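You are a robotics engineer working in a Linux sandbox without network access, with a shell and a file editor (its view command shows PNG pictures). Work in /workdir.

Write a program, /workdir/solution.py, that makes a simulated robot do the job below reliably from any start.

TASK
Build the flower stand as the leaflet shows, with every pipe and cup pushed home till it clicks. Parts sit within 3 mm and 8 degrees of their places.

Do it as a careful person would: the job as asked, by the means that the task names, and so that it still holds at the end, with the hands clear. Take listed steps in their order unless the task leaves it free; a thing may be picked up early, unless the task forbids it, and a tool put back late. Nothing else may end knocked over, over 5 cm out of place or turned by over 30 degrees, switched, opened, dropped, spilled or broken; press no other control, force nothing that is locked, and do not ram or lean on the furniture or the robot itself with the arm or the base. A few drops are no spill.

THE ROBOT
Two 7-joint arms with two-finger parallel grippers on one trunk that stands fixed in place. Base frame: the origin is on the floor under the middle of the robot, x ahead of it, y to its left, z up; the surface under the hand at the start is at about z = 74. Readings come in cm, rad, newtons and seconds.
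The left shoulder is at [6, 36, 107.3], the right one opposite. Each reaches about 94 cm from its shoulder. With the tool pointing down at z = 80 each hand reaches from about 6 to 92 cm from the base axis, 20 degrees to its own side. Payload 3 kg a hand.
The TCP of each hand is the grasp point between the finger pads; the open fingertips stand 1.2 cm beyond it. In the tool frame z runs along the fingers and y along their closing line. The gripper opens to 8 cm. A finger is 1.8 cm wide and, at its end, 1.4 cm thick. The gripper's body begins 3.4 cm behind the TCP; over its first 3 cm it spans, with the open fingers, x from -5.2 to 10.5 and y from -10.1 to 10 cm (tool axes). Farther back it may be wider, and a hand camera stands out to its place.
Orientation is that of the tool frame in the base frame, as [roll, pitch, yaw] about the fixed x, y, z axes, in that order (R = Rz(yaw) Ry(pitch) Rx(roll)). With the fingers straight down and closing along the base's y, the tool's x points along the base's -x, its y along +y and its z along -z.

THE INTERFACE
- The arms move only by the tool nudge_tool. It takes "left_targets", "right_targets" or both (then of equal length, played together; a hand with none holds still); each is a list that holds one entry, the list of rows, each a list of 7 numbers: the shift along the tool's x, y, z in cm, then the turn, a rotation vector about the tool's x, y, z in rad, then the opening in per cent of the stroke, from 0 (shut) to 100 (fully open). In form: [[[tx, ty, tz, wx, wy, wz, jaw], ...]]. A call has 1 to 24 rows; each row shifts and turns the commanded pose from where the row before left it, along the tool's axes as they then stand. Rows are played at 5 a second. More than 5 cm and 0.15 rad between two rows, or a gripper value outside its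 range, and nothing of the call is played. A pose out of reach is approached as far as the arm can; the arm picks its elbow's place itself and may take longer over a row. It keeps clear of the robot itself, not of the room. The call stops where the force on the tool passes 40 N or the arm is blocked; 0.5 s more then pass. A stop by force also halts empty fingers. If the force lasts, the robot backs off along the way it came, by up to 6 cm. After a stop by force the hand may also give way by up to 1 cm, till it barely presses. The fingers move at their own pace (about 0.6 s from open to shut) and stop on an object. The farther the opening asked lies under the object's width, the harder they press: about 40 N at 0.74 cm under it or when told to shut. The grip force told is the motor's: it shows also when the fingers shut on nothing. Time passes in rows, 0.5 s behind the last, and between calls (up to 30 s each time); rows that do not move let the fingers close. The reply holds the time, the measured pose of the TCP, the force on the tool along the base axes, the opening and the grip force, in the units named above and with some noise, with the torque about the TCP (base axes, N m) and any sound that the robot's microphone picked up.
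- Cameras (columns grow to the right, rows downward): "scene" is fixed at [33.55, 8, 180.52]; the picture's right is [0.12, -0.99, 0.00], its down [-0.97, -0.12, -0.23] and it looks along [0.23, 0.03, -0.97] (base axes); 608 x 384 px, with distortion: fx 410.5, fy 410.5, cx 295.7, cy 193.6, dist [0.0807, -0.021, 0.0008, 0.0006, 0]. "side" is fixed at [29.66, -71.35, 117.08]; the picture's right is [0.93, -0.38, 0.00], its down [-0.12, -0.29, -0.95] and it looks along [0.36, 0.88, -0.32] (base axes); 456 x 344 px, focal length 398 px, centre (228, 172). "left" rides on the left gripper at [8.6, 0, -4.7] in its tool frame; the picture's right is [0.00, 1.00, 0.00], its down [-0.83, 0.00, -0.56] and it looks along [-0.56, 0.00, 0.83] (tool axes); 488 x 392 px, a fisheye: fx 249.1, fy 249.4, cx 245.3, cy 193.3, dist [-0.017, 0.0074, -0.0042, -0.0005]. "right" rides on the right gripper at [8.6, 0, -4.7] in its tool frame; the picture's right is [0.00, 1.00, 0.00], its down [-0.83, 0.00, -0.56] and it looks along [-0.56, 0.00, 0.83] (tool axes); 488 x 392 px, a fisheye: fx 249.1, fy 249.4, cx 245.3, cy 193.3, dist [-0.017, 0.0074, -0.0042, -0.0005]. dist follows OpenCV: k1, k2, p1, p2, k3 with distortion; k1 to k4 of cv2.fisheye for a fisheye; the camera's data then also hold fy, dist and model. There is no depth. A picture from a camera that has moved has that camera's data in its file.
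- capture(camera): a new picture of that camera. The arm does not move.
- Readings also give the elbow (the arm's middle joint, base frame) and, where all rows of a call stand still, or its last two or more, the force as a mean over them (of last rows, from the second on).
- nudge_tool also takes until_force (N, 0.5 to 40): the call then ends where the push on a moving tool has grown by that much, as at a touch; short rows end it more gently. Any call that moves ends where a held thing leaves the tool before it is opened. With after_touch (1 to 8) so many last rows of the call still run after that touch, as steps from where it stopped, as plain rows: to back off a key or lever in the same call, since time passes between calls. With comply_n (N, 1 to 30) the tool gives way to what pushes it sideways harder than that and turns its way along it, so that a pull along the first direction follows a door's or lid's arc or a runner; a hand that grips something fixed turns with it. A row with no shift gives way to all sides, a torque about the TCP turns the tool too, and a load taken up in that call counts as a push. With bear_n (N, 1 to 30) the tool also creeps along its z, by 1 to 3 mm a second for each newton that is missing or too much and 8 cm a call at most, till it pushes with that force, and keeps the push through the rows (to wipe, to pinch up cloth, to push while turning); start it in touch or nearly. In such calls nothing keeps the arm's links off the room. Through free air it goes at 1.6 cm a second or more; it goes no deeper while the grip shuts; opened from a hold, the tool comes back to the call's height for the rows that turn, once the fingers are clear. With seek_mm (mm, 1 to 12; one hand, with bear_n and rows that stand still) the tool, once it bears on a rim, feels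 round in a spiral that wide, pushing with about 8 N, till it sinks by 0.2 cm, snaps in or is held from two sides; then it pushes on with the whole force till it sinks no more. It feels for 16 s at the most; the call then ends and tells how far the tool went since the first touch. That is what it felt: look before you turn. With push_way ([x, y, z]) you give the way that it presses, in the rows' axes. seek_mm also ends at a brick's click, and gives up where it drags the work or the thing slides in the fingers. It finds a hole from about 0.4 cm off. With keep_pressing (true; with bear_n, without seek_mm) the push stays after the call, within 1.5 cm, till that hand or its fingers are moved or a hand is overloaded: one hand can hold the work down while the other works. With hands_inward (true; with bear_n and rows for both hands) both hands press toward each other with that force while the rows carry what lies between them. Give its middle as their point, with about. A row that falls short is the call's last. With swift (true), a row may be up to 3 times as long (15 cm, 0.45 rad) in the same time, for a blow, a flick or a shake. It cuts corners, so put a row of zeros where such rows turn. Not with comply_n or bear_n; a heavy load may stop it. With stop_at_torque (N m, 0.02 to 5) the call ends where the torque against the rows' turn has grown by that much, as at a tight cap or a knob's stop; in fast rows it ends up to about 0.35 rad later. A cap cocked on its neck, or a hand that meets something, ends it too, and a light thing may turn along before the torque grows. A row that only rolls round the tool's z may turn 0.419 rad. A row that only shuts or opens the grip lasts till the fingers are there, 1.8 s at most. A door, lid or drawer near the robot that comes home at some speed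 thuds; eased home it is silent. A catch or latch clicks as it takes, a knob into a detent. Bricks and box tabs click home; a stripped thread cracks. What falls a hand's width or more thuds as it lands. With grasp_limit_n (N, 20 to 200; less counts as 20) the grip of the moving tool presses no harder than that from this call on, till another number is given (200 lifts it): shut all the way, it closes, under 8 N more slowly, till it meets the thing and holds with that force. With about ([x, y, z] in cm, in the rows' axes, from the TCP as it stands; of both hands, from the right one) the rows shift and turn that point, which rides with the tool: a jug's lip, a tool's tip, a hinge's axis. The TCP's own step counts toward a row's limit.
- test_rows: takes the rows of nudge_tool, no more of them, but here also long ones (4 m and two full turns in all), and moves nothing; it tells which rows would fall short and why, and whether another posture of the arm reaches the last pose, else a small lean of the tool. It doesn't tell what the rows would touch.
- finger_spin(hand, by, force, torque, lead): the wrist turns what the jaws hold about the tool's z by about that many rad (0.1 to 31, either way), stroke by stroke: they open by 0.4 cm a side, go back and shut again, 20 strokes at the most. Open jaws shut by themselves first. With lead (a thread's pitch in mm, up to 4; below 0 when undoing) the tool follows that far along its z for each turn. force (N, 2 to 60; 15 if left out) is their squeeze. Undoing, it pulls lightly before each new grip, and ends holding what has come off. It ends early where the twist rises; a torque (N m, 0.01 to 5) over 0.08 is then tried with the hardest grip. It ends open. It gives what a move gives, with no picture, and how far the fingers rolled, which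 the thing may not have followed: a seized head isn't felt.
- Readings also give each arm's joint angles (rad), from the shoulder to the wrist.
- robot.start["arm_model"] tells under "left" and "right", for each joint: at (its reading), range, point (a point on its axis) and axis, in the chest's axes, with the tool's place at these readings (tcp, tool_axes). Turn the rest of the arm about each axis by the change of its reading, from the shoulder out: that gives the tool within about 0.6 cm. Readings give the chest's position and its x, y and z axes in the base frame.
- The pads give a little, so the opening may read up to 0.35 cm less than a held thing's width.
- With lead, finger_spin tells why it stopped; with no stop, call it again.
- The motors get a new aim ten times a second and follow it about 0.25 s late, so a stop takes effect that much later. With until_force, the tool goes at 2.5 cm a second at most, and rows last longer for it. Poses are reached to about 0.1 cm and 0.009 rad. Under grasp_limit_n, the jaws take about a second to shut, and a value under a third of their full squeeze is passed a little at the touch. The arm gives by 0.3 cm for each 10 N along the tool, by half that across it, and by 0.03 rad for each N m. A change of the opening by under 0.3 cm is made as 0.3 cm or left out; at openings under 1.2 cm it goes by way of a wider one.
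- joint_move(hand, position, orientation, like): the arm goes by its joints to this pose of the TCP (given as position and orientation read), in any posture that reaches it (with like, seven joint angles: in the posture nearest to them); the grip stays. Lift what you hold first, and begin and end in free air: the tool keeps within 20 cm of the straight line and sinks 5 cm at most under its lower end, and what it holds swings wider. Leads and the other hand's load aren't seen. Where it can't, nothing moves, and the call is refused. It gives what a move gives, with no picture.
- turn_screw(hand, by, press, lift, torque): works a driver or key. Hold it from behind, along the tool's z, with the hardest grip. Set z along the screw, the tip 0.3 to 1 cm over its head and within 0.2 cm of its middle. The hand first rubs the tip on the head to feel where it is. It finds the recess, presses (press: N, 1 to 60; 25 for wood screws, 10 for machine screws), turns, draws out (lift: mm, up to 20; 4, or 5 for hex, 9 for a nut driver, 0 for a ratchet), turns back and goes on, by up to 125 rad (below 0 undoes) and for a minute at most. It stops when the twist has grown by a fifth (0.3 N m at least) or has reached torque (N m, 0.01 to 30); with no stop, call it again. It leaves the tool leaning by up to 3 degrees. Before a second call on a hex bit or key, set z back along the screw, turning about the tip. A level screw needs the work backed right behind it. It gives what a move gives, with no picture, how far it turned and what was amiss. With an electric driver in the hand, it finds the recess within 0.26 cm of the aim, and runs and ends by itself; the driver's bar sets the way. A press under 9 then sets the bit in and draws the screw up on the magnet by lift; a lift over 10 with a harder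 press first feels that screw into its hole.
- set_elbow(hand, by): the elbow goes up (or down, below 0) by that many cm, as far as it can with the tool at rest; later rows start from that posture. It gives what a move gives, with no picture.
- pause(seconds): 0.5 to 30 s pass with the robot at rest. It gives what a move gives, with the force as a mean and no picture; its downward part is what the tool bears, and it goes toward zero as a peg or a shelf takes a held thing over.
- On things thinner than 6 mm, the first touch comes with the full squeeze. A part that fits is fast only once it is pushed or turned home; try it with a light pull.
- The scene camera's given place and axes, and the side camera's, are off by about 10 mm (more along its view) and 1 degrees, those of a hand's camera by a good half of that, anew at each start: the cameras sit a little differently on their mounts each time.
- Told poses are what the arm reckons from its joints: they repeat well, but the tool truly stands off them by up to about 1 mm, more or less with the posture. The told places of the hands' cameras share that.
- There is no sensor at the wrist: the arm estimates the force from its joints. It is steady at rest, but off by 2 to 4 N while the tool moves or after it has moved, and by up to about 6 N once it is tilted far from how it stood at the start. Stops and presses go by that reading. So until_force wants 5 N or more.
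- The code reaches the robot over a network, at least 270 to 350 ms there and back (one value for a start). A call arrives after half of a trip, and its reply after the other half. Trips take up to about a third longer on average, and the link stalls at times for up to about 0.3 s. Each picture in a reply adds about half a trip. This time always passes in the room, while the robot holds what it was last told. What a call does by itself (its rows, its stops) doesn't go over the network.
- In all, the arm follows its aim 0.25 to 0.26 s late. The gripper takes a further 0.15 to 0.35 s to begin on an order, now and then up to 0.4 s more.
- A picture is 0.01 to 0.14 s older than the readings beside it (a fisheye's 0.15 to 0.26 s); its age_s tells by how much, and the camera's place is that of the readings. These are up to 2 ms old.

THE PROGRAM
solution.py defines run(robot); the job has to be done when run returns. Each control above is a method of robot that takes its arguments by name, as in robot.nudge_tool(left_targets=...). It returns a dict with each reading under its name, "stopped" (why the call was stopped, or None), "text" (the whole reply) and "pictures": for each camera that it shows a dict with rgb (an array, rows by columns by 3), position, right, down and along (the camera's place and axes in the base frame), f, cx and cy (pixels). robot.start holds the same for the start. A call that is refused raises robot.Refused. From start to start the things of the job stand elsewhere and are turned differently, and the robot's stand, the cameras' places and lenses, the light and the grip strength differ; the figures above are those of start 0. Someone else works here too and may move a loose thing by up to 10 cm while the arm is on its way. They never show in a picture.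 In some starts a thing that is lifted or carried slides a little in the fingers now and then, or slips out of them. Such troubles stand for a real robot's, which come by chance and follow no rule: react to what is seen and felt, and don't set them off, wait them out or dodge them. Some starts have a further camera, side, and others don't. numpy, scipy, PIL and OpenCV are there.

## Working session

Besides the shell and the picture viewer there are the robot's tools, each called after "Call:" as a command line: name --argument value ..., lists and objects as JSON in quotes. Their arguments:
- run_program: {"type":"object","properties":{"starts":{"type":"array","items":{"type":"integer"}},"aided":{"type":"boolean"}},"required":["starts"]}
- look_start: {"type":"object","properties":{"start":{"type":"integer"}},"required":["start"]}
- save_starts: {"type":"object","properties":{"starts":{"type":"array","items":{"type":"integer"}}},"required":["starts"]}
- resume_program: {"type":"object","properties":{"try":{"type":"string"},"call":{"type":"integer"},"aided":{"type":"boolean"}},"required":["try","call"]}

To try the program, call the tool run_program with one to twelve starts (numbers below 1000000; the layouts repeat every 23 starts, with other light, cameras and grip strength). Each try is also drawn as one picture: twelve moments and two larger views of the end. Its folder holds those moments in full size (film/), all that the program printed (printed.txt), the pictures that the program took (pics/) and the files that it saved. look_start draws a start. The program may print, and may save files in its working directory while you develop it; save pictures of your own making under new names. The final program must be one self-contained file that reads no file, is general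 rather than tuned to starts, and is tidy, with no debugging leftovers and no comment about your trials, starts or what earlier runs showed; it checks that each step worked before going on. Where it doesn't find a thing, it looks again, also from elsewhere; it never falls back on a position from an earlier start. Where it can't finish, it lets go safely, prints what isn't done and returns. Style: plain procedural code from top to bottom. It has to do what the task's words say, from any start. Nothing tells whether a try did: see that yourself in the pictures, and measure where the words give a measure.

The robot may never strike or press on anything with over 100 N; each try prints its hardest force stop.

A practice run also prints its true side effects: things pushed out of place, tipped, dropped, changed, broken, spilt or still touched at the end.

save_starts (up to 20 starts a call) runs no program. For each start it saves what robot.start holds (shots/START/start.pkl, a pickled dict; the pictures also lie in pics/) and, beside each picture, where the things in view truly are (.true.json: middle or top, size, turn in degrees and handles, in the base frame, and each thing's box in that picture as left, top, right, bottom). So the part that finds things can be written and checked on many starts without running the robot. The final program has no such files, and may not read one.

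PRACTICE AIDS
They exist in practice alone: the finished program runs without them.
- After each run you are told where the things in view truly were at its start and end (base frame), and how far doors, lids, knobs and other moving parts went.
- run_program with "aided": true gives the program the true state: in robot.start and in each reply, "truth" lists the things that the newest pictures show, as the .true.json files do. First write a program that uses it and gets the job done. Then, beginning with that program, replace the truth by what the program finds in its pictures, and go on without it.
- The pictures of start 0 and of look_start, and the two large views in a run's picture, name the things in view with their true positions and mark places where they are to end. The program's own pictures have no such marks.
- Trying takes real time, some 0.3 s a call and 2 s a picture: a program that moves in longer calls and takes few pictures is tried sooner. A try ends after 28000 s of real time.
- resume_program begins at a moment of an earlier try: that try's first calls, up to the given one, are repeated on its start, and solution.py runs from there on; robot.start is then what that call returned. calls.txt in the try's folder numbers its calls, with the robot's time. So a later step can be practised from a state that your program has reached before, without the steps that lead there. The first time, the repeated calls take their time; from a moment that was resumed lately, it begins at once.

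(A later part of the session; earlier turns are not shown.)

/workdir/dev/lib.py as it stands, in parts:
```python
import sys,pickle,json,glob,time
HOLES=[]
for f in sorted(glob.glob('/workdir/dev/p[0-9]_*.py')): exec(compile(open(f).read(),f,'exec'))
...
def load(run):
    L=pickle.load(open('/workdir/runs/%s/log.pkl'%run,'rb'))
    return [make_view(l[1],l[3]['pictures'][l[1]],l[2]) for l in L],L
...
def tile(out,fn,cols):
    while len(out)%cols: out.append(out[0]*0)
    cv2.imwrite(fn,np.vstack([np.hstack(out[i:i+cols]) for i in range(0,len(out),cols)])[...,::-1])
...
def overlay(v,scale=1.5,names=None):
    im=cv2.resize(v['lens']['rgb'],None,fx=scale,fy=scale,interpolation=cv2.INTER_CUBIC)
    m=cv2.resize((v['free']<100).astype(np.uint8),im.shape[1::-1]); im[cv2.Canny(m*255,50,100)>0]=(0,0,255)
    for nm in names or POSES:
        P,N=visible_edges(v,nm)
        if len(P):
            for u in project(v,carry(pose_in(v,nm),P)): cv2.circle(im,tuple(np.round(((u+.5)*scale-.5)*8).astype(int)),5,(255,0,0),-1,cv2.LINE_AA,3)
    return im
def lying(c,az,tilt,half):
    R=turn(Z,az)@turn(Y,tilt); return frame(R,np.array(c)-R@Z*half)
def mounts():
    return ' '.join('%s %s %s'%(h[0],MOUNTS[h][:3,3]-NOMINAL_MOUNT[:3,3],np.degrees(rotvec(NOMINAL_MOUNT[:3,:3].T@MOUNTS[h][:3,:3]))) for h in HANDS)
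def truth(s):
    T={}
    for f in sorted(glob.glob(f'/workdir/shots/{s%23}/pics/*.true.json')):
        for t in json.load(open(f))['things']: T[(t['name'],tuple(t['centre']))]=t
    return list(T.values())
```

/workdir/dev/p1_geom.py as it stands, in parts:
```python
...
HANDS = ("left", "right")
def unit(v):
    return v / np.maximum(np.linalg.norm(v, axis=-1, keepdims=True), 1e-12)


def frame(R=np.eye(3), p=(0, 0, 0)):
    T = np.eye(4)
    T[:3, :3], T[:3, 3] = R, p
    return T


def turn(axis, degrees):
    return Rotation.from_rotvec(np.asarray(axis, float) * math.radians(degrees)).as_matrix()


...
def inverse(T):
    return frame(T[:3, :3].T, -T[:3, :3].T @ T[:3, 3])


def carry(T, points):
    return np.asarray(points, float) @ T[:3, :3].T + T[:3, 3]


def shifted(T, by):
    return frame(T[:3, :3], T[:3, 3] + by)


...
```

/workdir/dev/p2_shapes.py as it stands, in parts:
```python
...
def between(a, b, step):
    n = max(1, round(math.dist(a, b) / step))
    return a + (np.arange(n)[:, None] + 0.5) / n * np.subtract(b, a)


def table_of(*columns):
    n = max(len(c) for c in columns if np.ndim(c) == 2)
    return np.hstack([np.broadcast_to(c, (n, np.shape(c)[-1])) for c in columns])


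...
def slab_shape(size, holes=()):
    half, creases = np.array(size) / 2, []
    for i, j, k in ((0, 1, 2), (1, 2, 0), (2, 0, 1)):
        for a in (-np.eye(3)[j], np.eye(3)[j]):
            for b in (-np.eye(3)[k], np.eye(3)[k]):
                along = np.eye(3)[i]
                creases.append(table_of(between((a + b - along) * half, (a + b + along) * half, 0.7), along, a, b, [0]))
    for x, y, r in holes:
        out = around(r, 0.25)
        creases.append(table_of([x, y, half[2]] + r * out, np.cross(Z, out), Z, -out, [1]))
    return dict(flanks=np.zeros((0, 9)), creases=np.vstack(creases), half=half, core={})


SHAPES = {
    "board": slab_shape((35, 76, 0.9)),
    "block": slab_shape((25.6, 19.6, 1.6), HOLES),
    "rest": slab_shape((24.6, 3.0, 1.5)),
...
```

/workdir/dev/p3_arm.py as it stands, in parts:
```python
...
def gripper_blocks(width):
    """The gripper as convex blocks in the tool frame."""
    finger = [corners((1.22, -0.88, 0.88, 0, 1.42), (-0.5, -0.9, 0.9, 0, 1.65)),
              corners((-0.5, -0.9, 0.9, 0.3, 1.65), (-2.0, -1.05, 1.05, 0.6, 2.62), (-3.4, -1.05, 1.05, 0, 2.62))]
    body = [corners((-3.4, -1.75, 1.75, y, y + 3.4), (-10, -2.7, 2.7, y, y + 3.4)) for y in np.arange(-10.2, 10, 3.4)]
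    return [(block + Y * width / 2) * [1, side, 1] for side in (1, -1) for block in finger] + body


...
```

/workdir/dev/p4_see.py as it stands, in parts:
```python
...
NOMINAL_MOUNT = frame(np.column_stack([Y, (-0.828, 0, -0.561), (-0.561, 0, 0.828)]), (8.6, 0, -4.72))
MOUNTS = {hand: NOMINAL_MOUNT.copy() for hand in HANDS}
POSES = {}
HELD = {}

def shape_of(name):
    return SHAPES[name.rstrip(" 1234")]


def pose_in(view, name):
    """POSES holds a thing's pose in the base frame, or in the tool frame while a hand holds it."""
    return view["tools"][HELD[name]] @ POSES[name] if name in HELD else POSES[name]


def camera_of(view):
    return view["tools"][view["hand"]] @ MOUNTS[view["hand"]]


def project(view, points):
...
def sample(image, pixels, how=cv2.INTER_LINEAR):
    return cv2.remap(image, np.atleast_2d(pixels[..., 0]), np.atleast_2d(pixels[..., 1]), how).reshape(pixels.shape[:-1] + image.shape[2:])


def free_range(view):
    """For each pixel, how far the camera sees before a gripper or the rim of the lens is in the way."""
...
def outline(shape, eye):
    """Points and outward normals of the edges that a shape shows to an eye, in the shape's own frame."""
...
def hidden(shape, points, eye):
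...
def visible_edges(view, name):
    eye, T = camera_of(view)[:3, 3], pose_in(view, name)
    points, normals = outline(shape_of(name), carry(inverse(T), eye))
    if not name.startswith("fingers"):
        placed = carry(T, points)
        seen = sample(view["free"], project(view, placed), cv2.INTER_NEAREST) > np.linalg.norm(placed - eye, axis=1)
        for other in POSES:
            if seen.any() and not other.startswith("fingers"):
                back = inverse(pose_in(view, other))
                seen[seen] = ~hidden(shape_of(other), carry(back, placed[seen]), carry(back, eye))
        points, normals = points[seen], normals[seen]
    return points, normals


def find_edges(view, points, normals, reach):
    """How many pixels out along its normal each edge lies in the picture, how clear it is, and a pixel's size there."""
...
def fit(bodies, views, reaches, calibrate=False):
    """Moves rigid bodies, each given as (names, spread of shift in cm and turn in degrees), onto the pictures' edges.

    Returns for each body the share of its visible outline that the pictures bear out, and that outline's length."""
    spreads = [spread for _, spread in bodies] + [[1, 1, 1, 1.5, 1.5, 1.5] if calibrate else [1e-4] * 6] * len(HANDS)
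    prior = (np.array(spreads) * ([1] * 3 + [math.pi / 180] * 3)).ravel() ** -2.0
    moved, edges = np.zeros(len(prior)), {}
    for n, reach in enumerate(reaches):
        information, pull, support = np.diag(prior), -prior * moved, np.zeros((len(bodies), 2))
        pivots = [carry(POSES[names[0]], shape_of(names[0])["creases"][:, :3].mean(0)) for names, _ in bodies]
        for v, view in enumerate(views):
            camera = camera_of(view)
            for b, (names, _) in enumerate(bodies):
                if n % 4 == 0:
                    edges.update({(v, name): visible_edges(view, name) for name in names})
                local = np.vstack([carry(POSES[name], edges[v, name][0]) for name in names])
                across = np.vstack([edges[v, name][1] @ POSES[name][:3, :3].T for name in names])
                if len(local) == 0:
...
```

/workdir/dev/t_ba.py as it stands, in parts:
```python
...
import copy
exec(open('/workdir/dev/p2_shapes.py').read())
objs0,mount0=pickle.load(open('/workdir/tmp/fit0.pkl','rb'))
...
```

View /workdir/tmp/m.png

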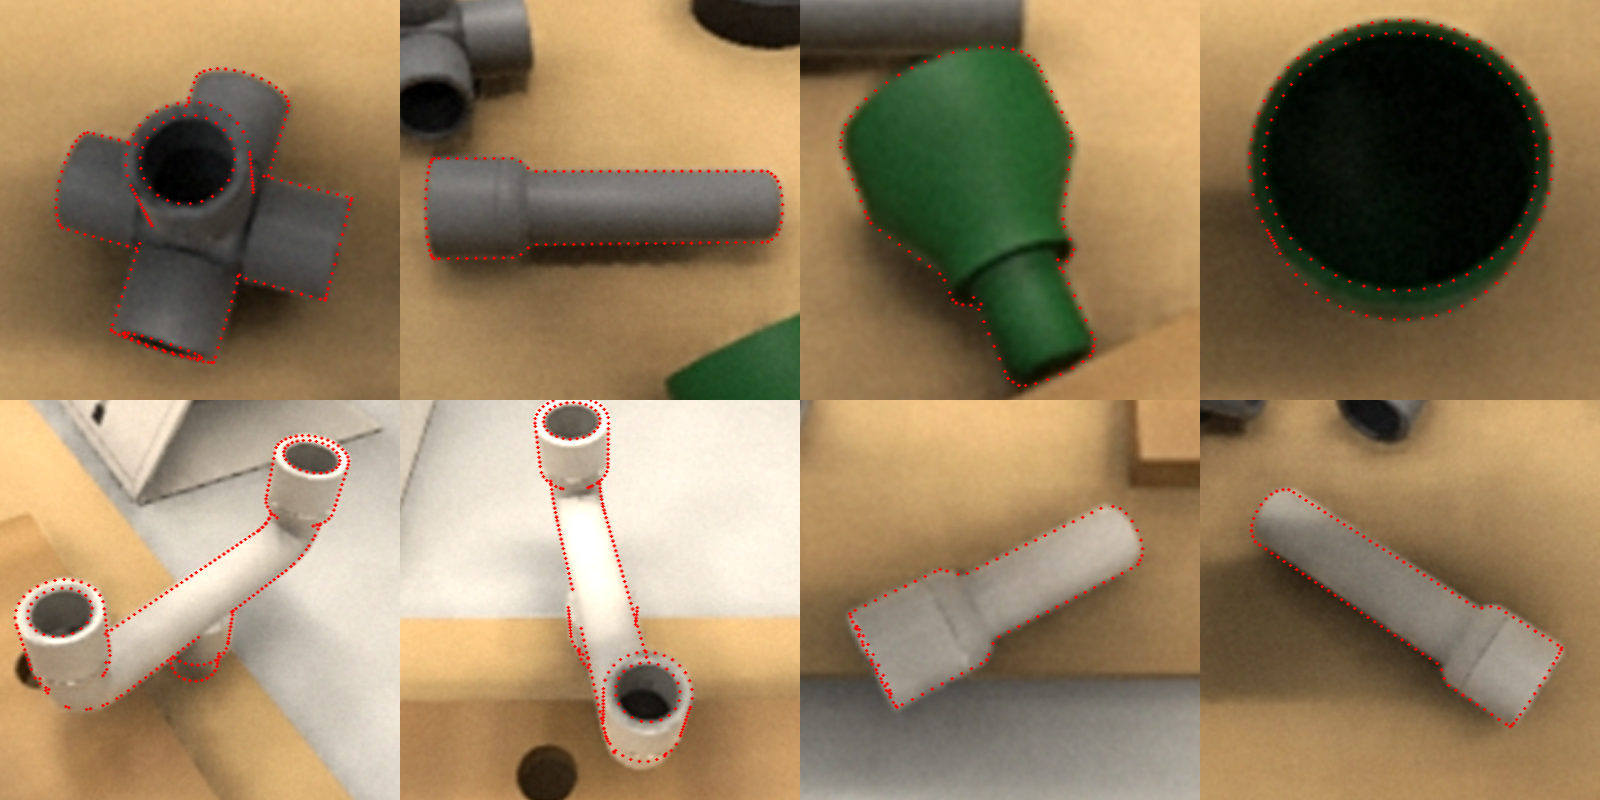

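```bash
cd /workdir/dev; cat > t_f2.py <<'E'
exec(open('/workdir/dev/lib.py').read())
views,L=load('004_start0')
P0,M0=pickle.load(open('/workdir/tmp/fit0.pkl','rb')); MOUNTS.update(M0)
out=[]
for h,side in (('right',1),('right',-1),('left',1)):
    V=[v for v in views if v['hand']==h]
    ys=np.arange(2.5,7.5,1/128); zs=np.arange(2,-4.5,-1/128)
    P=np.stack(np.broadcast_arrays(0.88,side*ys[None,:],zs[:,None]),-1)
    ims=[sample(v['lens']['rgb'].astype(np.float32),project(v,carry(v['tools'][h],P)),cv2.INTER_CUBIC) for v in V]
    im=np.mean(ims,0); im=np.clip(255*(np.maximum(im,0)/200)**.6,0,255).astype(np.uint8)
    for y in np.arange(2.5,7.5,.5):
        for z in np.arange(2,-4.5,-.5): cv2.circle(im,(int((y-2.5)*128),int((2-z)*128)),3 if y==4 or z==0 else 1,(255,0,0),-1)
    out.append(im); print(V[0]['widths'])
tile(out,'/workdir/tmp/m.png',3)
E
python3 t_f2.py
```

```text
{'left': 7.99, 'right': 7.99}
{'left': 7.99, 'right': 7.99}
{'left': 7.99, 'right': 7.99}
```

View /workdir/tmp/m.png

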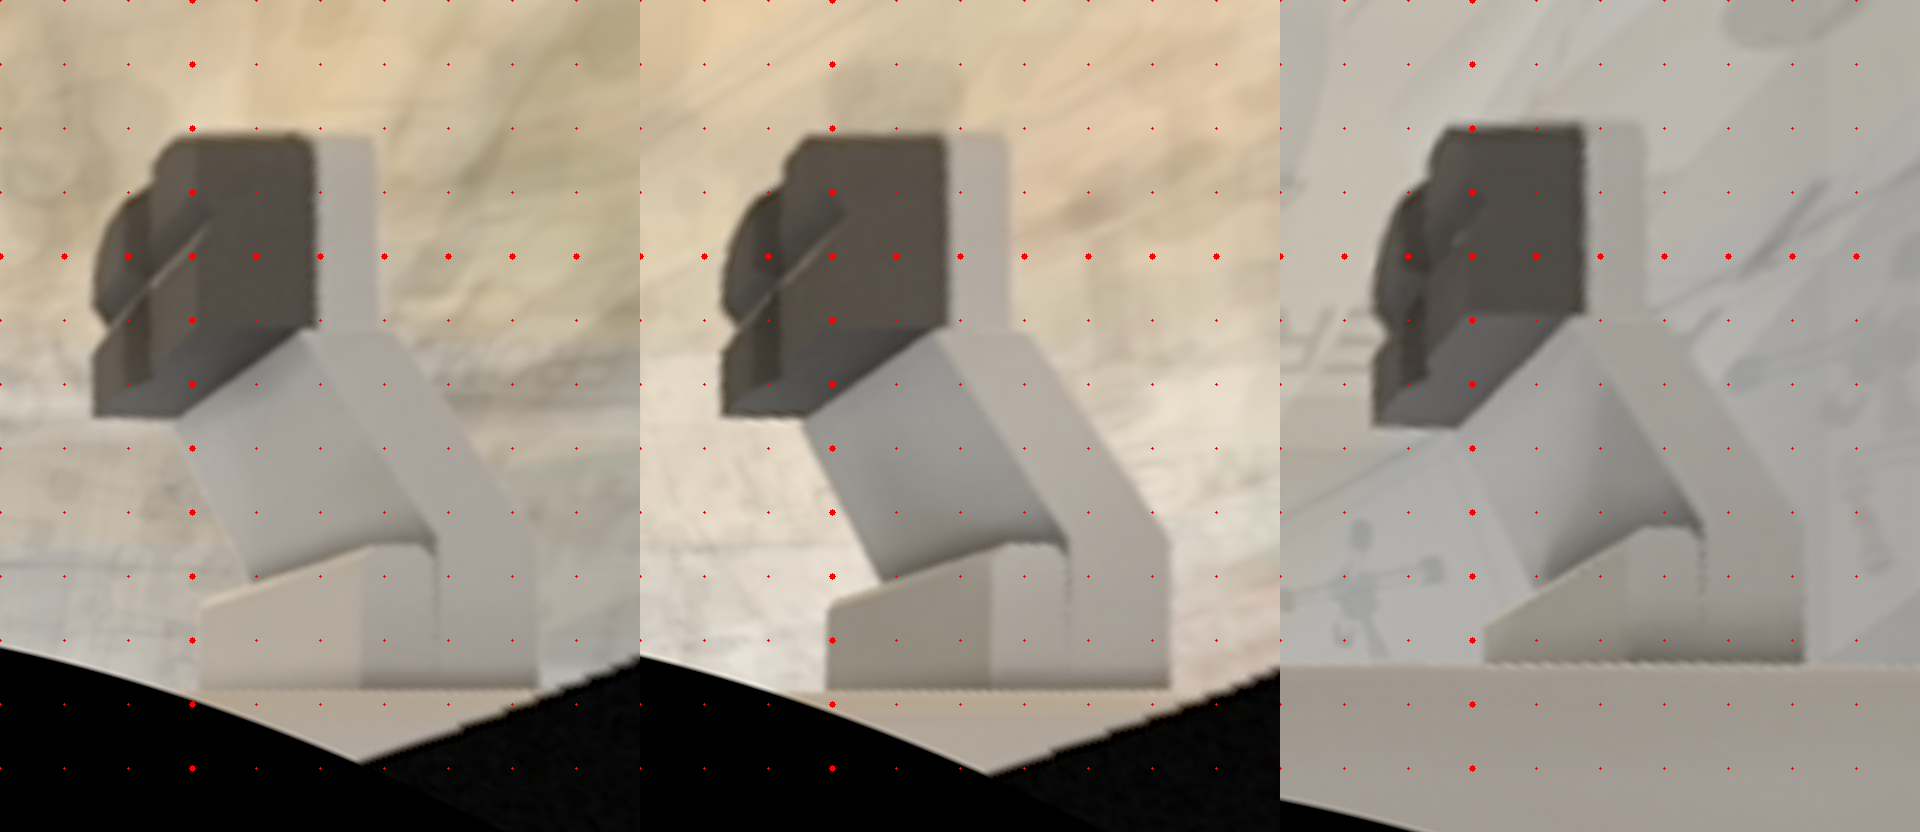

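```bash
cd /workdir/dev; python3 - <<'E'
s=open('p2_shapes.py').read()
s=s.replace('''SHAPES = {
''','''def fingers_shape():
    """The edges of the open fingers that the hand's own camera sees."""
    lines = [((0.6, 4.15, 1.17), (0.6, 4.8, 1.17)), ((0.88, 4.94, -0.4), (0.88, 4.94, 0.8)),
             ((0.7, 4.85, -0.53), (-0.7, 4.85, -0.53)), ((-0.88, 4.1, -0.53), (-0.88, 4.7, -0.53)),
             ((-0.88, 4.0, -0.4), (-0.88, 4.0, 0.0)), ((0.88, 5.43, -0.4), (0.88, 5.43, 0.8)),
             ((0.9, 5.65, -0.75), (1.04, 6.52, -2.05)), ((1.05, 6.62, -2.4), (1.05, 6.62, -3.1))]
    lines = np.vstack([lines, np.array(lines) * [1, -1, 1]])
    creases = [table_of(between(a, b, 0.1), unit(b - a), X, Z, [1]) for a, b in lines]
    return dict(flanks=np.zeros((0, 9)), creases=np.vstack(creases))


SHAPES = {
    "fingers": fingers_shape(),
''')
open('p2_shapes.py','w').write(s)
E
cat > p5_find.py <<'E'


# ---------------------------------------------------------------- finding things

def seat_camera(hand, views):
    """Finds how the camera sits on its mount, roughly, from where it sees the open fingers."""
    views = [view for view in views if view["hand"] == hand]
    shade = cv2.GaussianBlur(np.mean([np.log(view["image"].mean(2) + 20) for view in views], 0), (0, 0), 1.5)
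    slope = np.dstack([cv2.Sobel(shade, cv2.CV_32F, 1, 0), cv2.Sobel(shade, cv2.CV_32F, 0, 1)])
    view = dict(views[0], tools={hand: np.eye(4)})
    points, normals = (column[::3] for column in outline(SHAPES["fingers"], MOUNTS[hand][:3, 3]))
    way = unit(project(view, points + 0.05 * normals) - project(view, points))
    shifts = np.indices((33, 25, 33)).reshape(3, -1).T * 0.14 - [2.24, 1.68, 2.24]
    scores = [np.tanh(np.abs((sample(slope, project(view, points - part[:, None])) * way).sum(2))).sum(1)
              for part in np.array_split(shifts, 8)]
    MOUNTS[hand] = shifted(MOUNTS[hand], shifts[np.argmax(np.concatenate(scores))])
E
cat >> lib.py <<'E'
RUNS={s:('009' if s<12 else '010')+'_start%d'%s for s in range(23)}
NAME={'five-way pipe hub':'hub','iron ring weight':'ring','stand leg':'leg','grey upright pipe':'upright','pipe fork':'fork','long thick riser':'long riser','short thin riser':'short riser','wide flower cup':'wide cup','narrow flower cup':'narrow cup','drilled wooden block':'block','pipe work board':'board','notched wooden rest':'rest'}
def reset():
    POSES.clear(); HELD.clear()
    for h in HANDS: MOUNTS[h]=NOMINAL_MOUNT.copy()
def true_of(s):
    T={}
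    for t in truth(s):
        if t['name'] in NAME: T[NAME[t['name']]]=t
    return T
E
cat > t_cal.py <<'E'
exec(open('/workdir/dev/lib.py').read())
res={}; CAL={}; out=[]
for s in range(23):
    reset(); views,L=load(RUNS[s]); T=true_of(s); cx,cy=T['block']['centre'][0],T['block']['centre'][1]+27
    t0=time.time()
    for i,h in enumerate(HANDS): seat_camera(h,views); POSES['fingers %d'%(i+1)]=np.eye(4); HELD['fingers %d'%(i+1)]=h
    POSES['board']=frame(p=[cx,cy,74.45]); POSES['block']=frame(p=[cx,cy-27,75.7]);POSES['rest']=frame(p=[cx-2.7,cy+23.2,75.65])
    for i in range(4): POSES['leg %d'%(i+1)]=lying([cx-12+6.2*i,cy+26.6,76.6],90,90,5.9)
    for v in views: v['free']=free_range(v)
    B=[(['fingers 1'],[1e-4]*6),(['fingers 2'],[1e-4]*6),(['board'],[1,1,1,.1,.1,2])]+[(['leg %d'%i],[1,1,1,3,3,3]) for i in (1,2,3,4)]
    sup=fit(B,views,[8,8,6,5,4,3,3,2,2,2],True)
    print(s,mounts(),'| board',POSES['board'][:3,3]-[cx,cy,74.45],'leg',carry(POSES['leg 2'],[0,0,5.9])-[cx-5.8,cy+26.6,76.6],np.array(sup)[:4,0],'%.1fs'%(time.time()-t0))
    CAL[s]=(dict(POSES),dict(MOUNTS))
    for v in views:
        n='fingers %d'%(HANDS.index(v['hand'])+1); P,N=visible_edges(v,n); Tt=pose_in(v,n)
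        m,c,px=find_edges(v,carry(Tt,P),N@Tt[:3,:3].T,3)
        for p,nn,mm,cc in zip(P,N,m*px,c):
            if cc>.5: res.setdefault(tuple(np.round([p[0],abs(p[1]),p[2]],2)),[]).append(mm*nn*[1,np.sign(p[1]),1])
    if s in(1,6,18): out.append(overlay(views[-1],1.3))
for k in list(res)[:76:3]: print(np.array(k),np.median(res[k],0),len(res[k]),end=' | ')
pickle.dump(CAL,open('/workdir/tmp/cal.pkl','wb')); tile(out,'/workdir/tmp/m.png',3)
E
python3 - <<'E'
s=open('/workdir/dev/p4_see.py').read()
s=s.replace('''    if not name.startswith("fingers"):
        placed = carry(T, points)''','''    if name.startswith("fingers"):
        seen = np.full(len(points), HELD[name] == view["hand"])
    else:
        placed = carry(T, points)''').replace('''        points, normals = points[seen], normals[seen]
    return points, normals''','''    return points[seen], normals[seen]''')
open('/workdir/dev/p4_see.py','w').write(s)
E
python3 t_cal.py
```

```text
0 l [ 0.3  -0.17 -0.73] [-0.06 -0.6   0.19] r [-1.1   0.03  0.83] [-0.22 -0.31 -0.11] | board [ 0.19 -0.06  0.02] leg [ 0.16 -0.02 -0.02] [0.91 0.91 0.84 0.87] 0.9s
1 l [-0.34  0.37 -0.32] [-0.22 -0.17 -0.22] r [0.47 0.16 0.25] [-0.87 -0.12 -0.6 ] | board [ 0.01 -0.06 -0.07] leg [ 0.    0.01 -0.03] [0.92 0.91 0.85 0.86] 0.8s
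2 l [-0.11 -0.59  0.54] [-0.47  0.55 -0.11] r [-0.56 -0.29  1.34] [-0.49  0.06  0.05] | board [ 0.06 -0.08 -0.07] leg [ 0.06 -0.01 -0.08] [0.9  0.9  0.85 0.86] 0.8s
3 l [ 0.02 -0.04  0.29] [ 0.08 -0.01  0.19] r [-0.13  0.62  0.8 ] [-0.03 -0.01 -0.01] | board [ 0.03 -0.05 -0.12] leg [ 0.02 -0.04 -0.05] [0.91 0.89 0.84 0.87] 0.8s
4 l [ 0.27  0.32 -0.41] [-0.76 -0.06  0.23] r [0.2  0.32 0.37] [-0.79  0.08  0.22] | board [ 0.38 -0.11  0.06] leg [ 0.28 -0.06 -0.16] [0.91 0.91 0.82 0.84] 0.8s
5 l [-0.13 -0.26  0.04] [-0.79  0.18  0.72] r [ 0.14  0.02 -0.34] [-0.34 -0.72  0.68] | board [ 0.13 -0.11 -0.01] leg [ 0.06 -0.02 -0.03] [0.89 0.87 0.82 0.85] 0.8s
6 l [ 0.03  0.21 -0.5 ] [-0.05  0.43  0.05] r [-0.    0.61 -0.68] [-0.89 -0.52  0.27] | board [ 0.05 -0.01 -0.06] leg [ 0.06  0.08 -0.08] [0.9  0.92 0.82 0.88] 0.8s
7 l [-0.16 -0.21  0.01] [-0.21 -0.38  0.22] r [ 0.5   0.11 -0.05] [-0.1  -0.52  0.23] | board [ 0.04 -0.06 -0.07] leg [ 0.04  0.08 -0.18] [0.86 0.92 0.82 0.89] 0.9s
8 l [ 0.25 -0.18  0.56] [0.33 0.2  0.1 ] r [ 0.32 -0.28  0.4 ] [-0.22 -0.02 -0.22] | board [-0.05 -0.12 -0.12] leg [-0.01  0.01 -0.27] [0.87 0.9  0.84 0.86] 0.8s
9 l [-0.72  0.57  0.55] [-0.97  0.05  0.53] r [0.47 0.25 0.03] [-0.25  0.32  0.64] | board [ 0.32 -0.13  0.02] leg [ 0.24 -0.02 -0.04] [0.92 0.94 0.88 0.85] 0.8s
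10 l [ 0.03  0.7  -0.05] [-0.73 -0.09 -0.55] r [ 0.48 -0.35 -0.54] [ 0.01 -0.09  0.61] | board [ 0.12 -0.04 -0.08] leg [ 0.08  0.02 -0.14] [0.89 0.92 0.82 0.86] 0.9s
11 l [-0.01  0.46 -1.05] [-0.02  0.17  0.33] r [-0.68 -0.02  0.4 ] [-0.55  0.23 -0.77] | board [ 0.04 -0.   -0.08] leg [-0.01  0.04 -0.04] [0.89 0.87 0.83 0.85] 0.9s
12 l [-0.09 -0.37 -0.38] [ 0.15  0.41 -0.27] r [ 0.38  0.37 -0.01] [-0.87  0.06 -0.13] | board [-0.01 -0.09 -0.1 ] leg [-0.03 -0.05 -0.08] [0.84 0.91 0.82 0.82] 1.0s
13 l [-0.28 -0.37  0.66] [ 0.33  0.11 -0.63] r [ 0.14 -0.17 -0.32] [-0.11 -0.13  0.7 ] | board [-0.03 -0.09 -0.1 ] leg [-0.03 -0.04 -0.09] [0.86 0.91 0.84 0.86] 1.1s
14 l [-0.56  0.47  0.08] [-0.26 -0.05  0.18] r [-0.04 -0.29 -0.25] [-0.34 -0.6   0.38] | board [-0.05 -0.11 -0.11] leg [-0.02 -0.07 -0.11] [0.89 0.9  0.82 0.86] 0.9s
15 l [-0.49  0.41  0.74] [ 0.05 -0.25 -0.44] r [ 0.25 -0.17  0.38] [ 0.08 -0.25 -0.18] | board [-0.09 -0.09 -0.17] leg [-0.05 -0.05 -0.17] [0.88 0.85 0.8  0.87] 0.9s
16 l [ 0.59  0.1  -0.46] [-0.35 -0.2   0.13] r [-0.64  0.05  1.03] [-0.4  -0.65  0.18] | board [ 0.09 -0.06 -0.02] leg [ 0.05 -0.05  0.09] [0.9  0.88 0.8  0.83] 0.9s
17 l [-0.2   0.05 -0.4 ] [-0.18 -0.41  0.29] r [-0.32 -0.75  0.41] [-0.29  0.08  0.42] | board [ 0.03 -0.07 -0.12] leg [ 0.05 -0.03 -0.01] [0.91 0.9  0.82 0.85] 0.9s
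18 l [ 0.32  0.25 -0.5 ] [-0.87 -0.63  0.35] r [-0.59  0.36  0.95] [-0.94  0.06  0.44] | board [ 0.03 -0.15 -0.09] leg [ 0.06 -0.02 -0.12] [0.92 0.88 0.83 0.9 ] 1.2s
19 l [-0.83 -0.29  1.17] [-1.04 -0.04  0.58] r [ 0.63 -0.4   0.92] [ 0.51  0.44 -0.27] | board [-0.07 -0.11 -0.14] leg [-0.04 -0.02 -0.14] [0.92 0.89 0.83 0.86] 1.0s
20 l [ 0.06 -0.05  0.66] [-0.62 -0.25  0.37] r [ 0.59  0.15 -0.37] [-0.31  0.24  0.15] | board [ 0.04 -0.05 -0.11] leg [ 0.05  0.01 -0.14] [0.87 0.9  0.84 0.89] 0.9s
21 l [-0.33 -0.03  0.67] [-0.37 -0.1   0.09] r [-0.14  0.56 -0.03] [0.34 0.52 0.12] | board [-0.04 -0.11 -0.12] leg [ 0.02 -0.02 -0.11] [0.89 0.88 0.78 0.84] 1.4s
22 l [-0.81 -0.51  1.24] [-0.11 -0.62 -0.15] r [ 0.08  0.   -0.14] [-0.14  0.16  0.22] | board [ 0.09 -0.1  -0.06] leg [ 0.05 -0.01 -0.05] [0.88 0.87 0.85 0.84] 1.2s
[0.6  4.2  1.17] [0.01 0.   0.01] 412 | [0.6  4.53 1.17] [0.01 0.   0.01] 411 | [ 0.88  4.94 -0.35] [0.   0.01 0.  ] 412 | [ 0.88  4.94 -0.05] [0. 0. 0.] 412 | [0.88 4.94 0.25] [0. 0. 0.] 412 | [0.88 4.94 0.55] [0. 0. 0.] 412 | [ 0.65  4.85 -0.53] [ 0.  0. -0.] 412 | [ 0.35  4.85 -0.53] [ 0.  0. -0.] 412 | [ 0.05  4.85 -0.53] [ 0.  0. -0.] 412 | [-0.25  4.85 -0.53] [ 0.  0. -0.] 412 | [-0.55  4.85 -0.53] [ 0.  0. -0.] 412 | [-0.88  4.25 -0.53] [0.   0.   0.01] 411 | [-0.88  4.55 -0.53] [0. 0. 0.] 411 | [-0.88  4.   -0.25] [0.01 0.01 0.  ] 412 | [ 0.88  5.43 -0.35] [0.   0.01 0.  ] 403 | [ 0.88  5.43 -0.05] [0. 0. 0.] 403 | [0.88 5.43 0.25] [0. 0. 0.] 403 | [0.88 5.43 0.55] [-0. -0.  0.] 405 | [ 0.9   5.68 -0.79] [0.01 0.01 0.01] 401 | [ 0.93  5.84 -1.03] [0. 0. 0.] 397 | [ 0.96  6.   -1.28] [-0.01 -0.01 -0.01] 398 | [ 0.98  6.17 -1.52] [-0.02 -0.02 -0.01] 396 | [ 1.01  6.33 -1.77] [-0.03 -0.03 -0.02] 397 | [ 1.04  6.49 -2.01] [-0.04 -0.04 -0.03] 396 | [ 1.05  6.62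 -2.65] [-0.05 -0.05  0.  ] 382 | [ 1.05  6.62 -2.95] [-0.04 -0.05  0.  ] 386 | 
```

View /workdir/tmp/m.png

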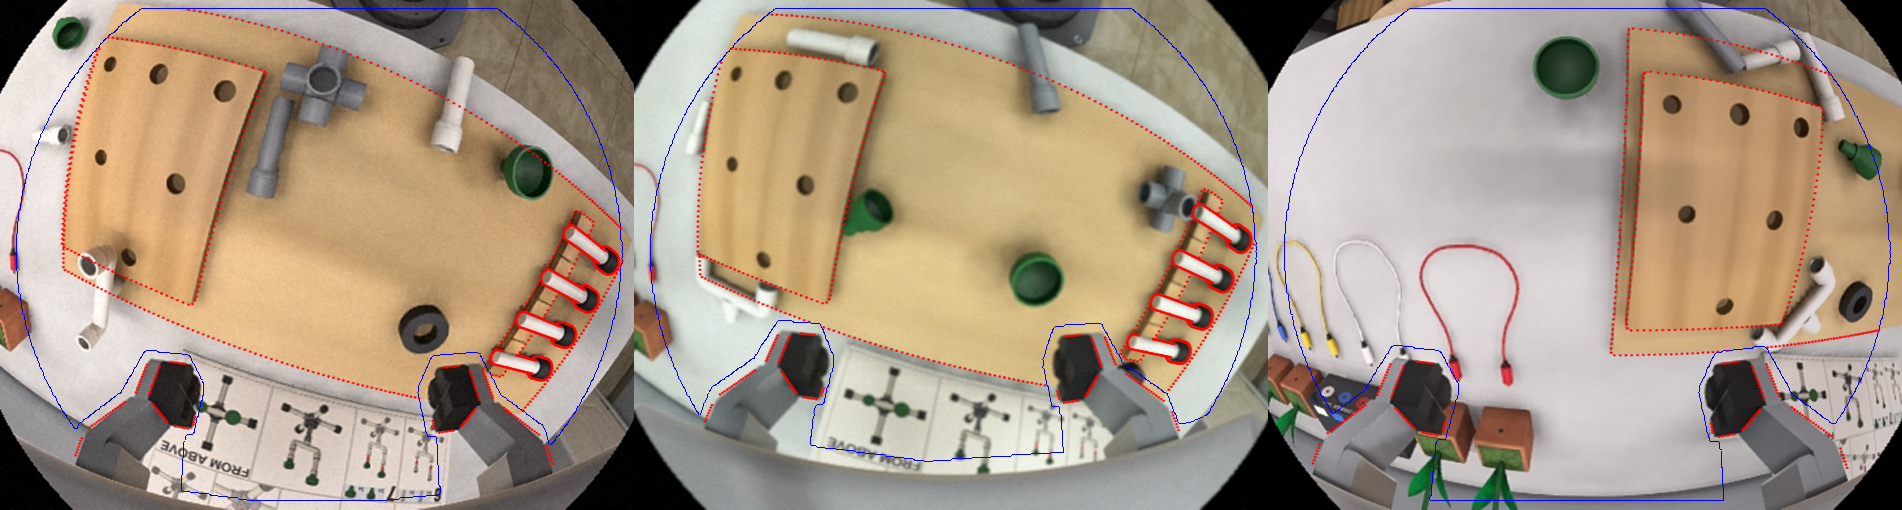

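```bash
cd /workdir/dev; sed -i 's/(1.04, 6.52, -2.05)/(1.04, 6.45, -2.05)/; s/((1.05, 6.62, -2.4), (1.05, 6.62, -3.1))/((1.05, 6.55, -2.4), (1.05, 6.55, -3.1))/' p2_shapes.py
sed -i 's/corners((-3.4, -1.75, 1.75, y, y + 3.4), (-10, -2.7, 2.7, y, y + 3.4))/corners((-3.4, -1.9, 1.9, y, y + 3.4), (-7, -2.7, 2.7, y, y + 3.4))/' p3_arm.py
cat > t_col.py <<'E'
exec(open('/workdir/dev/lib.py').read())
CAL=pickle.load(open('/workdir/tmp/cal.pkl','rb')); acc=[]
for s in range(23):
    reset(); P0,M0=CAL[s]; MOUNTS.update(M0); views,L=load(RUNS[s]); T=true_of(s); c=P0['board'][:3,3]
    g=np.moveaxis(np.indices((300,240)),0,-1)*.1-[15,12]; P=np.dstack([g,0*g[...,0]])+c+[0,-27,2.05]
    if s>11:
        v=views[7]; acc.append(sample(v['image'],project(v,P)))
    line='%2d'%s
    for v in views[4:6]:
        def col(P):
            P=np.atleast_2d(P); uv=project(v,P); ok=sample(v['free'],uv,0)>100
            return np.median(sample(v['image'],uv)[ok],0) if ok.any() else np.full(3,np.nan)
        w=col(c+np.random.uniform(-1,1,(300,3))*[16,36,0]); t=col(c+np.array([[-19.5,y,-.4] for y in range(-30,30)]+[[x,y,-.4] for x in range(-15,10) for y in(-41,41)]))
        f=lambda q:'%3.0f/%3.0f/%3.0f'%(q.mean(),100*(q[0]-q[2])/q.mean(),100*(q[1]-(q[0]+q[2])/2)/q.mean())
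        if v['hand']=='right': line+=' | w'+f(w)+' t'+f(t)+''.join(' '+n[:2]+f(col(np.array(T[n]['centre'])+(np.array([0,2.2,1]) if n=='ring' else 0))) for n in('upright','ring','long riser','narrow cup'))+' g%.1f'%v['grain']
        else: line+=' w'+f(w)+' t'+f(t)
    print(line)
im=np.median(acc,0); m=(im.mean(2)<np.median(im)*.62).astype(np.uint8)
n,lab,st,ce=cv2.connectedComponentsWithStats(m)
for a,b in zip(st[1:],ce[1:]): print(b[::-1]*.1-[15,12],np.sqrt(a[4]/np.pi)*.1)
E
python3 t_col.py
```

```text
 0 w103/ 59/  4 t130/  8/  0 | w117/ 61/  5 t145/ 11/  2 up 92/  9/  1 rinan/nan/nan lo182/ 14/  1 na 45/ -4/ 85 g2.9
 1 w148/ 54/  3 t162/  6/ -1 | w161/ 54/  2 t183/  5/ -0 up129/ -1/ -4 ri 67/ 11/ -2 lo169/ 12/ -1 na 75/-16/ 85 g4.3
 2 w130/ 67/  1 t162/ 18/ -0 | w134/ 36/  8 t156/-13/  3 up 98/-17/  1 rinan/nan/nan lo195/ -8/  2 na 47/-26/ 94 g3.6
 3 w139/ 33/  8 t179/-17/  2 | w174/ 43/  6 t215/ -6/  2 up141/-12/  0 ri 68/  7/  5 lo249/ -1/  2 na 72/-20/ 80 g4.4
 4 w143/ 58/  6 t171/  8/  2 | w138/ 63/  4 t143/ 12/  0 up103/  5/ -1 ri 63/ 24/ -0 lo172/ 14/  0 na 52/ -2/ 85 g2.9
 5 w143/ 59/  5 t178/  5/  1 | w127/ 63/  3 t142/ 12/  0 up121/  4/ -2 rinan/nan/nan lo177/ 14/  1 na 56/ -3/ 74 g4.2
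 6 w184/ 50/  4 t223/  2/  1 | w195/ 47/  8 t212/ -0/  4 up126/ -7/  3 rinan/nan/nan lo231/  3/  3 na 66/-13/ 89 g3.5
 7 w120/ 55/  4 t145/  5/ -0 | w129/ 57/  4 t153/  6/  1 up119/ -1/ -1 ri 53/ 20/ -0 lo191/  9/  0 na 48/-11/ 88 g2.8
 8 w176/ 57/  2 t223/  7/ -0 | w141/ 51/  6 t166/  0/  2 up103/ -8/  2 ri 96/ 34/  6 lo171/  4/  2 na 46/-16/ 85 g3.0
 9 w150/ 53/  3 t183/  4/ -1 | w190/ 47/  4 t209/  2/  1 up161/ -5/ -0 ri 82/ 11/  1 lo182/  6/  1 na 80/-13/ 70 g3.3
10 w160/ 50/  5 t198/  3/  2 | w166/ 56/  4 t198/  8/  1 up166/  1/  1 rinan/nan/nan lo214/ 12/  1 na 62/ -9/ 74 g2.9
11 w151/ 58/  4 t189/  9/  0 | w129/ 58/  5 t151/  8/  1 up 89/  5/  1 ri 66/  7/  1 lo154/ 13/  1 na 53/-12/ 88 g3.7
12 w132/ 50/  6 t152/  2/  2 | w132/ 53/  5 t155/  2/  1 up103/ -2/  1 ri 60/  0/  0 lo197/  6/  1 na 62/-12/ 74 g2.6
13 w149/ 54/  7 t177/  7/  2 | w128/ 50/  6 t164/ -1/  2 up115/ -8/  1 rinan/nan/nan lo143/  3/  2 na 71/-12/ 57 g2.5
14 w180/ 53/  5 t204/  8/  1 | w153/ 60/  4 t194/ 11/  1 up142/  5/ -0 rinan/nan/nan lo203/ 15/  0 na 51/ -7/ 84 g2.4
15 w159/ 49/  5 t191/  0/  0 | w153/ 55/  5 t190/  5/  2 up116/ -1/  1 ri 58/  5/ -0 lonan/nan/nan na 57/-17/ 93 g4.4
16 w117/ 49/  5 t118/  1/  0 | w130/ 57/  4 t153/  7/  1 up112/ -0/ -1 ri 60/  4/ -1 lonan/nan/nan na 79/ -3/ 50 g2.5
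17 w136/ 60/  5 t164/ 12/  2 | w124/ 64/  4 t160/ 11/  2 up104/  4/  2 ri 51/ 11/  1 lonan/nan/nan na 48/ -4/ 81 g3.7
18 w178/ 40/  4 t197/ -4/  0 | w161/ 48/  3 t185/  2/ -2 upnan/nan/nan ri 72/  2/ -4 lo224/  5/ -2 na 57/-16/ 85 g2.6
19 w153/ 52/  4 t196/  5/  0 | w147/ 54/  3 t196/  6/  1 up119/ -0/  0 ri 61/  3/ -1 lo190/ 10/  0 na 46/-15/ 93 g2.9
20 w145/ 53/  5 t186/  6/  1 | w123/ 58/  7 t162/  3/  3 up107/ -3/  2 ri 60/  1/  3 lo157/  6/  3 na 44/ -8/ 85 g2.3
21 w164/ 51/  4 t183/  6/ -0 | w171/ 58/  1 t207/  6/ -1 up147/  1/ -1 ri 87/  7/ -1 lo244/  7/ -0 na 76/-10/ 69 g4.4
22 w140/ 42/  4 t170/ -6/ -1 | w126/ 60/  1 t167/  4/ -1 up112/ -5/ -2 rinan/nan/nan lo206/  8/ -1 na 46/-14/ 77 g3.4
[-13.1    1.55] 0.07978845608028655
[-10.02  -0.43] 1.0387831891992911
[-10.01   7.09] 1.0448937312523232
[-10.02  -7.16] 0.8349243383340204
[0.01 5.08] 1.0479356408358664
[-0.01 -5.  ] 0.8611980229936855
[10.13  0.97] 0.9423823971471328
```

```bash
cd /workdir/dev; python3 - <<'E'
s=open('p2_shapes.py').read()
s=s.replace('slab_shape((25.6, 19.6, 1.6), HOLES)','''slab_shape((25.6, 19.6, 1.6), [(-10, -7.2, 0.85), (-10, -0.5, 1.05), (-10, 7, 1.05),
                                            (0, -5, 0.85), (0, 5, 1.05), (10, 1, 1.05)])''')
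s=s.replace('''    return dict(flanks=np.zeros((0, 9)), creases=np.vstack(creases), half=half, core={})''','''    creases = np.vstack(creases)
    border = creases[creases[:, 2] > 0.9 * half[2], :3]
    return dict(flanks=np.zeros((0, 9)), creases=creases, half=half, skin=creases[:, :3],
                core={"wood": np.clip(border, 1.2 - half, half - 1.2) * [1, 1, 0]})''')
s+='''
# How each thing can rest on a level surface: its lean from upright and its roll about its own axis, and the turn that brings it onto itself.
RESTS = {
    "board": [(0, 0, 180)], "block": [(0, 0, 360)], "rest": [(0, 0, 180)],
    "hub": [(0, 0, 90)], "leg": [(89, 0, 360)], "ring": [(0, 0, 1)],
    "upright": [(87, 0, 360)], "long riser": [(87, 0, 360)], "short riser": [(85, 0, 360)],
    "fork": [(0, 0, 360), (91, 90, 360), (91, -90, 360)],
    "wide cup": [(0, 0, 1), (67, 0, 360), (180, 0, 1)], "narrow cup": [(0, 0, 1), (72, 0, 360), (180, 0, 1)],
}
LEGS = ["leg 1", "leg 2", "leg 3", "leg 4"]
PARTS = ["hub"] + LEGS + ["upright", "ring", "fork", "short riser", "long riser", "narrow cup", "wide cup"]
FIXTURES = ["board", "block", "rest"]


def kind_of(name):
    return name.rstrip(" 1234")


def shape_of(name):
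    return SHAPES[kind_of(name)]


def middle_of(name):
    skin = shape_of(name)["skin"]
    return (skin.min(0) + skin.max(0)) / 2


def resting(name, lean, roll):
    """The pose in which a thing rests on the plane z = 0 with its middle over the origin."""
    R = turn(Y, lean) @ turn(Z, roll)
    return frame(R, -(R @ middle_of(name)) * [1, 1, 0] - Z * (shape_of(name)["creases"][:, :3] @ R[2]).min())
'''
open('p2_shapes.py','w').write(s)
s=open('p4_see.py').read()
s=s.replace('''def shape_of(name):
    return SHAPES[name.rstrip(" 1234")]


''','')
s=s.replace('shape_of(names[0])["creases"][:, :3].mean(0)','middle_of(names[0])')
open('p4_see.py','w').write(s)
s=open('p2_shapes.py').read()
s=s.replace('''    creases = [table_of(between(a, b, 0.1), unit(b - a), X, Z, [1]) for a, b in lines]
    return dict(flanks=np.zeros((0, 9)), creases=np.vstack(creases))''','''    creases = np.vstack([table_of(between(a, b, 0.1), unit(b - a), X, Z, [1]) for a, b in lines])
    return dict(flanks=np.zeros((0, 9)), creases=creases, skin=creases[:, :3])''')
open('p2_shapes.py','w').write(s)
s=open('p5_find.py').read()
s=s.replace('''def seat_camera(hand, views):''','''COLOURS = ["wood", "white", "grey", "dark", "green"]
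CASTS = {}
CELL, LAYER, LAYERS = 0.3, 0.6, 18
TABLE = 74.0


def seat_camera(hand, views):''')
s+='''

def ramp(value, zero, one):
    return np.clip((value - zero) / (one - zero), 0, 1)


def warmth_of(image):
    return (image[..., 0] - image[..., 2]) / (image.mean(2) + 10)


def colours_of(view):
    """How much each pixel looks like each of COLOURS, whatever the light."""
    if "colours" not in view:
        image = view["image"]
        shade = image.mean(2)
        wood = ramp(warmth_of(image) - CASTS[view["hand"]], 0.15, 0.35)
        green = ramp((image[..., 1] - np.maximum(image[..., 0], image[..., 2])) / (shade + 10), 0.08, 0.25)
        light = cv2.medianBlur(np.uint8(shade / (1.25 - 0.25 * wood))[::4, ::4].copy(), 25)
        shade = shade / (cv2.resize(light, shade.shape[::-1]) + 1.0)
        plain = (1 - wood) * (1 - green)
        view["colours"] = np.float32([wood, plain * ramp(shade, 0.7, 1.15), plain * ramp(shade, 0.25, 0.5) * ramp(shade, 1.3, 0.9),
                                      (1 - green) * ramp(shade, 0.8, 0.55), green])
    return view["colours"]


def colour_match(name, views):
    votes = []
    for view in views:
        for colour, core in shape_of(name)["core"].items():
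            pixels = project(view, carry(pose_in(view, name), core[::len(core) // 40 + 1]))
            votes += list(sample(colours_of(view)[COLOURS.index(colour)], pixels)[sample(view["free"], pixels, cv2.INTER_NEAREST) > 100])
    return np.mean(votes) if votes else 0.0


def edge_layers(views, low, high, layers=LAYERS):
    """Level slices through the space over the table, holding the edge directions and colours on which the views agree."""
    size = np.int32((np.array(high) - low) / CELL / 4) + 1
    grid = (np.moveaxis(np.indices(size), 0, -1) * 4 + 1.5) * CELL + low
    total = np.zeros((layers, 8, *(4 * size)), np.float32)
    for view in views:
        eye, image = camera_of(view)[:3, 3], cv2.GaussianBlur(view["image"], (0, 0), 0.7)
        for layer, sums in enumerate(total):
            points = np.dstack([grid, np.full(size, TABLE + 0.2 + layer * LAYER)])
            pixels = cv2.resize(project(view, points), None, fx=4, fy=4)
            sight = np.linalg.norm(points - eye, axis=2)
            weight = cv2.resize(np.float32(ramp((eye[2] - points[..., 2]) / sight, 0.5, 0.8) * 35 / sight), None, fx=4, fy=4)
            weight *= sample(view["free"], pixels, cv2.INTER_NEAREST) > 100
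            flat = sample(image, pixels)
            dx, dy = (cv2.Sobel(flat, cv2.CV_32F, *order, scale=0.25 / view["grain"]) for order in ((0, 1), (1, 0)))
            xx, yy, xy = (cv2.transform(a * b, np.ones((1, 3))) for a, b in ((dx, dx), (dy, dy), (dx, dy)))
            sums[:2] += np.array([xx - yy, 2 * xy]) * (weight / (xx + yy + 16))
            sums[2:7] += np.array([sample(plane, pixels) for plane in colours_of(view)]) * weight
            sums[7] += weight
    total[:, :7] /= total[:, 7:] + 0.15
    return dict(low=np.array(low), layers=total[:, :7])


def guesses(names, space, floors, count):
    """The poses, resting on one of the floors (heights over the table), at which a rigid body best matches the slices."""
    layers, found = space["layers"], []
    base = inverse(POSES[names[0]]) if len(names) > 1 else None
    for lean, roll, period in RESTS[kind_of(names[0])]:
        rest, edges, cores = resting(names[0], lean, roll), [], []
        for name in names:
            T, shape = rest if base is None else rest @ base @ POSES[name], shape_of(name)
            eye = carry(inverse(T), [0.01, 0, 60])
            points, normals = outline(shape, eye)
            normals = normals @ T[:3, :3].T
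            edges.append(table_of(carry(T, points) + 0.05 * normals, normals)[~hidden(shape, points, eye)])
            cores += [table_of(carry(T, core[::len(core) // 12 + 1]), [2 + COLOURS.index(c)]) for c, core in shape["core"].items()]
        edges, cores = (rows[rows[:, 2] < LAYER * len(layers) - max(floors) - 0.3] for rows in (np.vstack(edges), np.vstack(cores)))
        edges = edges[np.linspace(0, len(edges) - 1, 48).astype(int)]
        span = np.hypot(edges[:, 0], edges[:, 1]).max()
        for floor in floors:
            best, best_yaw = np.zeros((2, *layers.shape[2:]), np.float32)
            for yaw in np.arange(0, period, min(10, 45 / span)):
                R, sums = turn(Z, yaw), np.zeros((2, *best.shape), np.float32)
                twice = 2 * (np.arctan2(edges[:, 4], edges[:, 3]) + math.radians(yaw))
                terms = [(0, p, 0, w) for p, w in zip(edges, np.cos(twice))] + [(0, p, 1, w) for p, w in zip(edges, np.sin(twice))]
                for which, point, channel, weight in terms + [(1, p, int(p[3]), 1) for p in cores]:
                    x, y, z = (round(v) for v in (R @ point[:3] + Z * (floor - 0.2)) / [CELL, CELL, LAYER])
                    into = sums[which, max(-x, 0):best.shape[0] - max(x, 0), max(-y, 0):best.shape[1] - max(y, 0)]
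                    cv2.scaleAdd(layers[max(z, 0), channel, max(x, 0):, max(y, 0):][:into.shape[0], :into.shape[1]], weight, into, into)
                score = np.maximum(sums[0] / len(edges), 0) * (0.1 + sums[1] / len(cores))
                best_yaw[score > best] = yaw
                best = np.maximum(best, score)
            for x, y in np.argwhere((best == cv2.dilate(best, np.ones((7, 7)))) & (best > 0.3 * best.max())):
                spot = [*(space["low"] + CELL * np.array([x, y])), TABLE + floor]
                found.append((best[x, y], frame(turn(Z, best_yaw[x, y]), spot) @ rest))
    return sorted(found, key=lambda guess: -guess[0])[:count]
'''
open('p5_find.py','w').write(s)
E
sed -i 's/^HOLES=\[\]$//' lib.py
cat > t_det.py <<'E'
exec(open('/workdir/dev/lib.py').read())
cv2.setNumThreads(1)
CAL=pickle.load(open('/workdir/tmp/cal.pkl','rb'))
for s in map(int,sys.argv[1:]):
    reset(); P0,M0=CAL[s]; MOUNTS.update(M0); views,L=load(RUNS[s]); T=true_of(s); c=P0['board'][:3,3]
    for h in HANDS: CASTS[h]=np.median([np.percentile(warmth_of(v['image'])[v['free']>100],20) for v in views if v['hand']==h])
    t0=time.time(); sp=edge_layers(views[2:],c[:2]-[28,56],c[:2]+[32,48]); print('start',s,CASTS,time.time()-t0)
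    if len(sys.argv)==2:
        l=sp['layers'][3]; tile([np.uint8(np.clip(np.dstack([128+127*l[0],128+127*l[1],255*np.hypot(l[0],l[1])]),0,255)),np.uint8(255*np.dstack([l[3],l[6]+l[5],l[4]]).clip(0,1))],'/workdir/tmp/m.png',2)
    for n in ['hub','leg','upright','ring','fork','short riser','long riser','narrow cup','wide cup']:
        t0=time.time(); G=guesses([n],sp,[.2,.8],8)
        print('  %-12s'%n,'%.1fs'%(time.time()-t0),' '.join('%.2f%s'%(g,'*' if np.linalg.norm(carry(P,middle_of(n))-T[n]['centre'])<1 else '') for g,P in G))
E
python3 t_det.py 13
```

```text
start 13 {'left': np.float32(0.05656259), 'right': np.float32(-0.019209433)} 1.3640177249908447
  hub          0.1s 0.45* 0.32* 0.10 0.10
  leg          0.3s 0.79 0.78 0.77 0.72* 0.70 0.69 0.67 0.63*
  upright      0.2s 0.75* 0.69* 0.43 0.42 0.40 0.39 0.39 0.38
  ring         0.0s 0.71* 0.64*
  fork         1.1s 0.46* 0.44* 0.39 0.37 0.36 0.34 0.32 0.31
  short riser  0.2s 0.60* 0.56* 0.51 0.50 0.49 0.48 0.48 0.47
  long riser   0.2s 0.76* 0.66 0.64 0.64 0.62 0.61 0.60 0.59
  narrow cup   0.2s 0.67 0.64 0.46* 0.44* 0.40 0.37 0.34 0.32
  wide cup     0.2s 0.92* 0.88* 0.43* 0.40* 0.34 0.32 0.30 0.30
```

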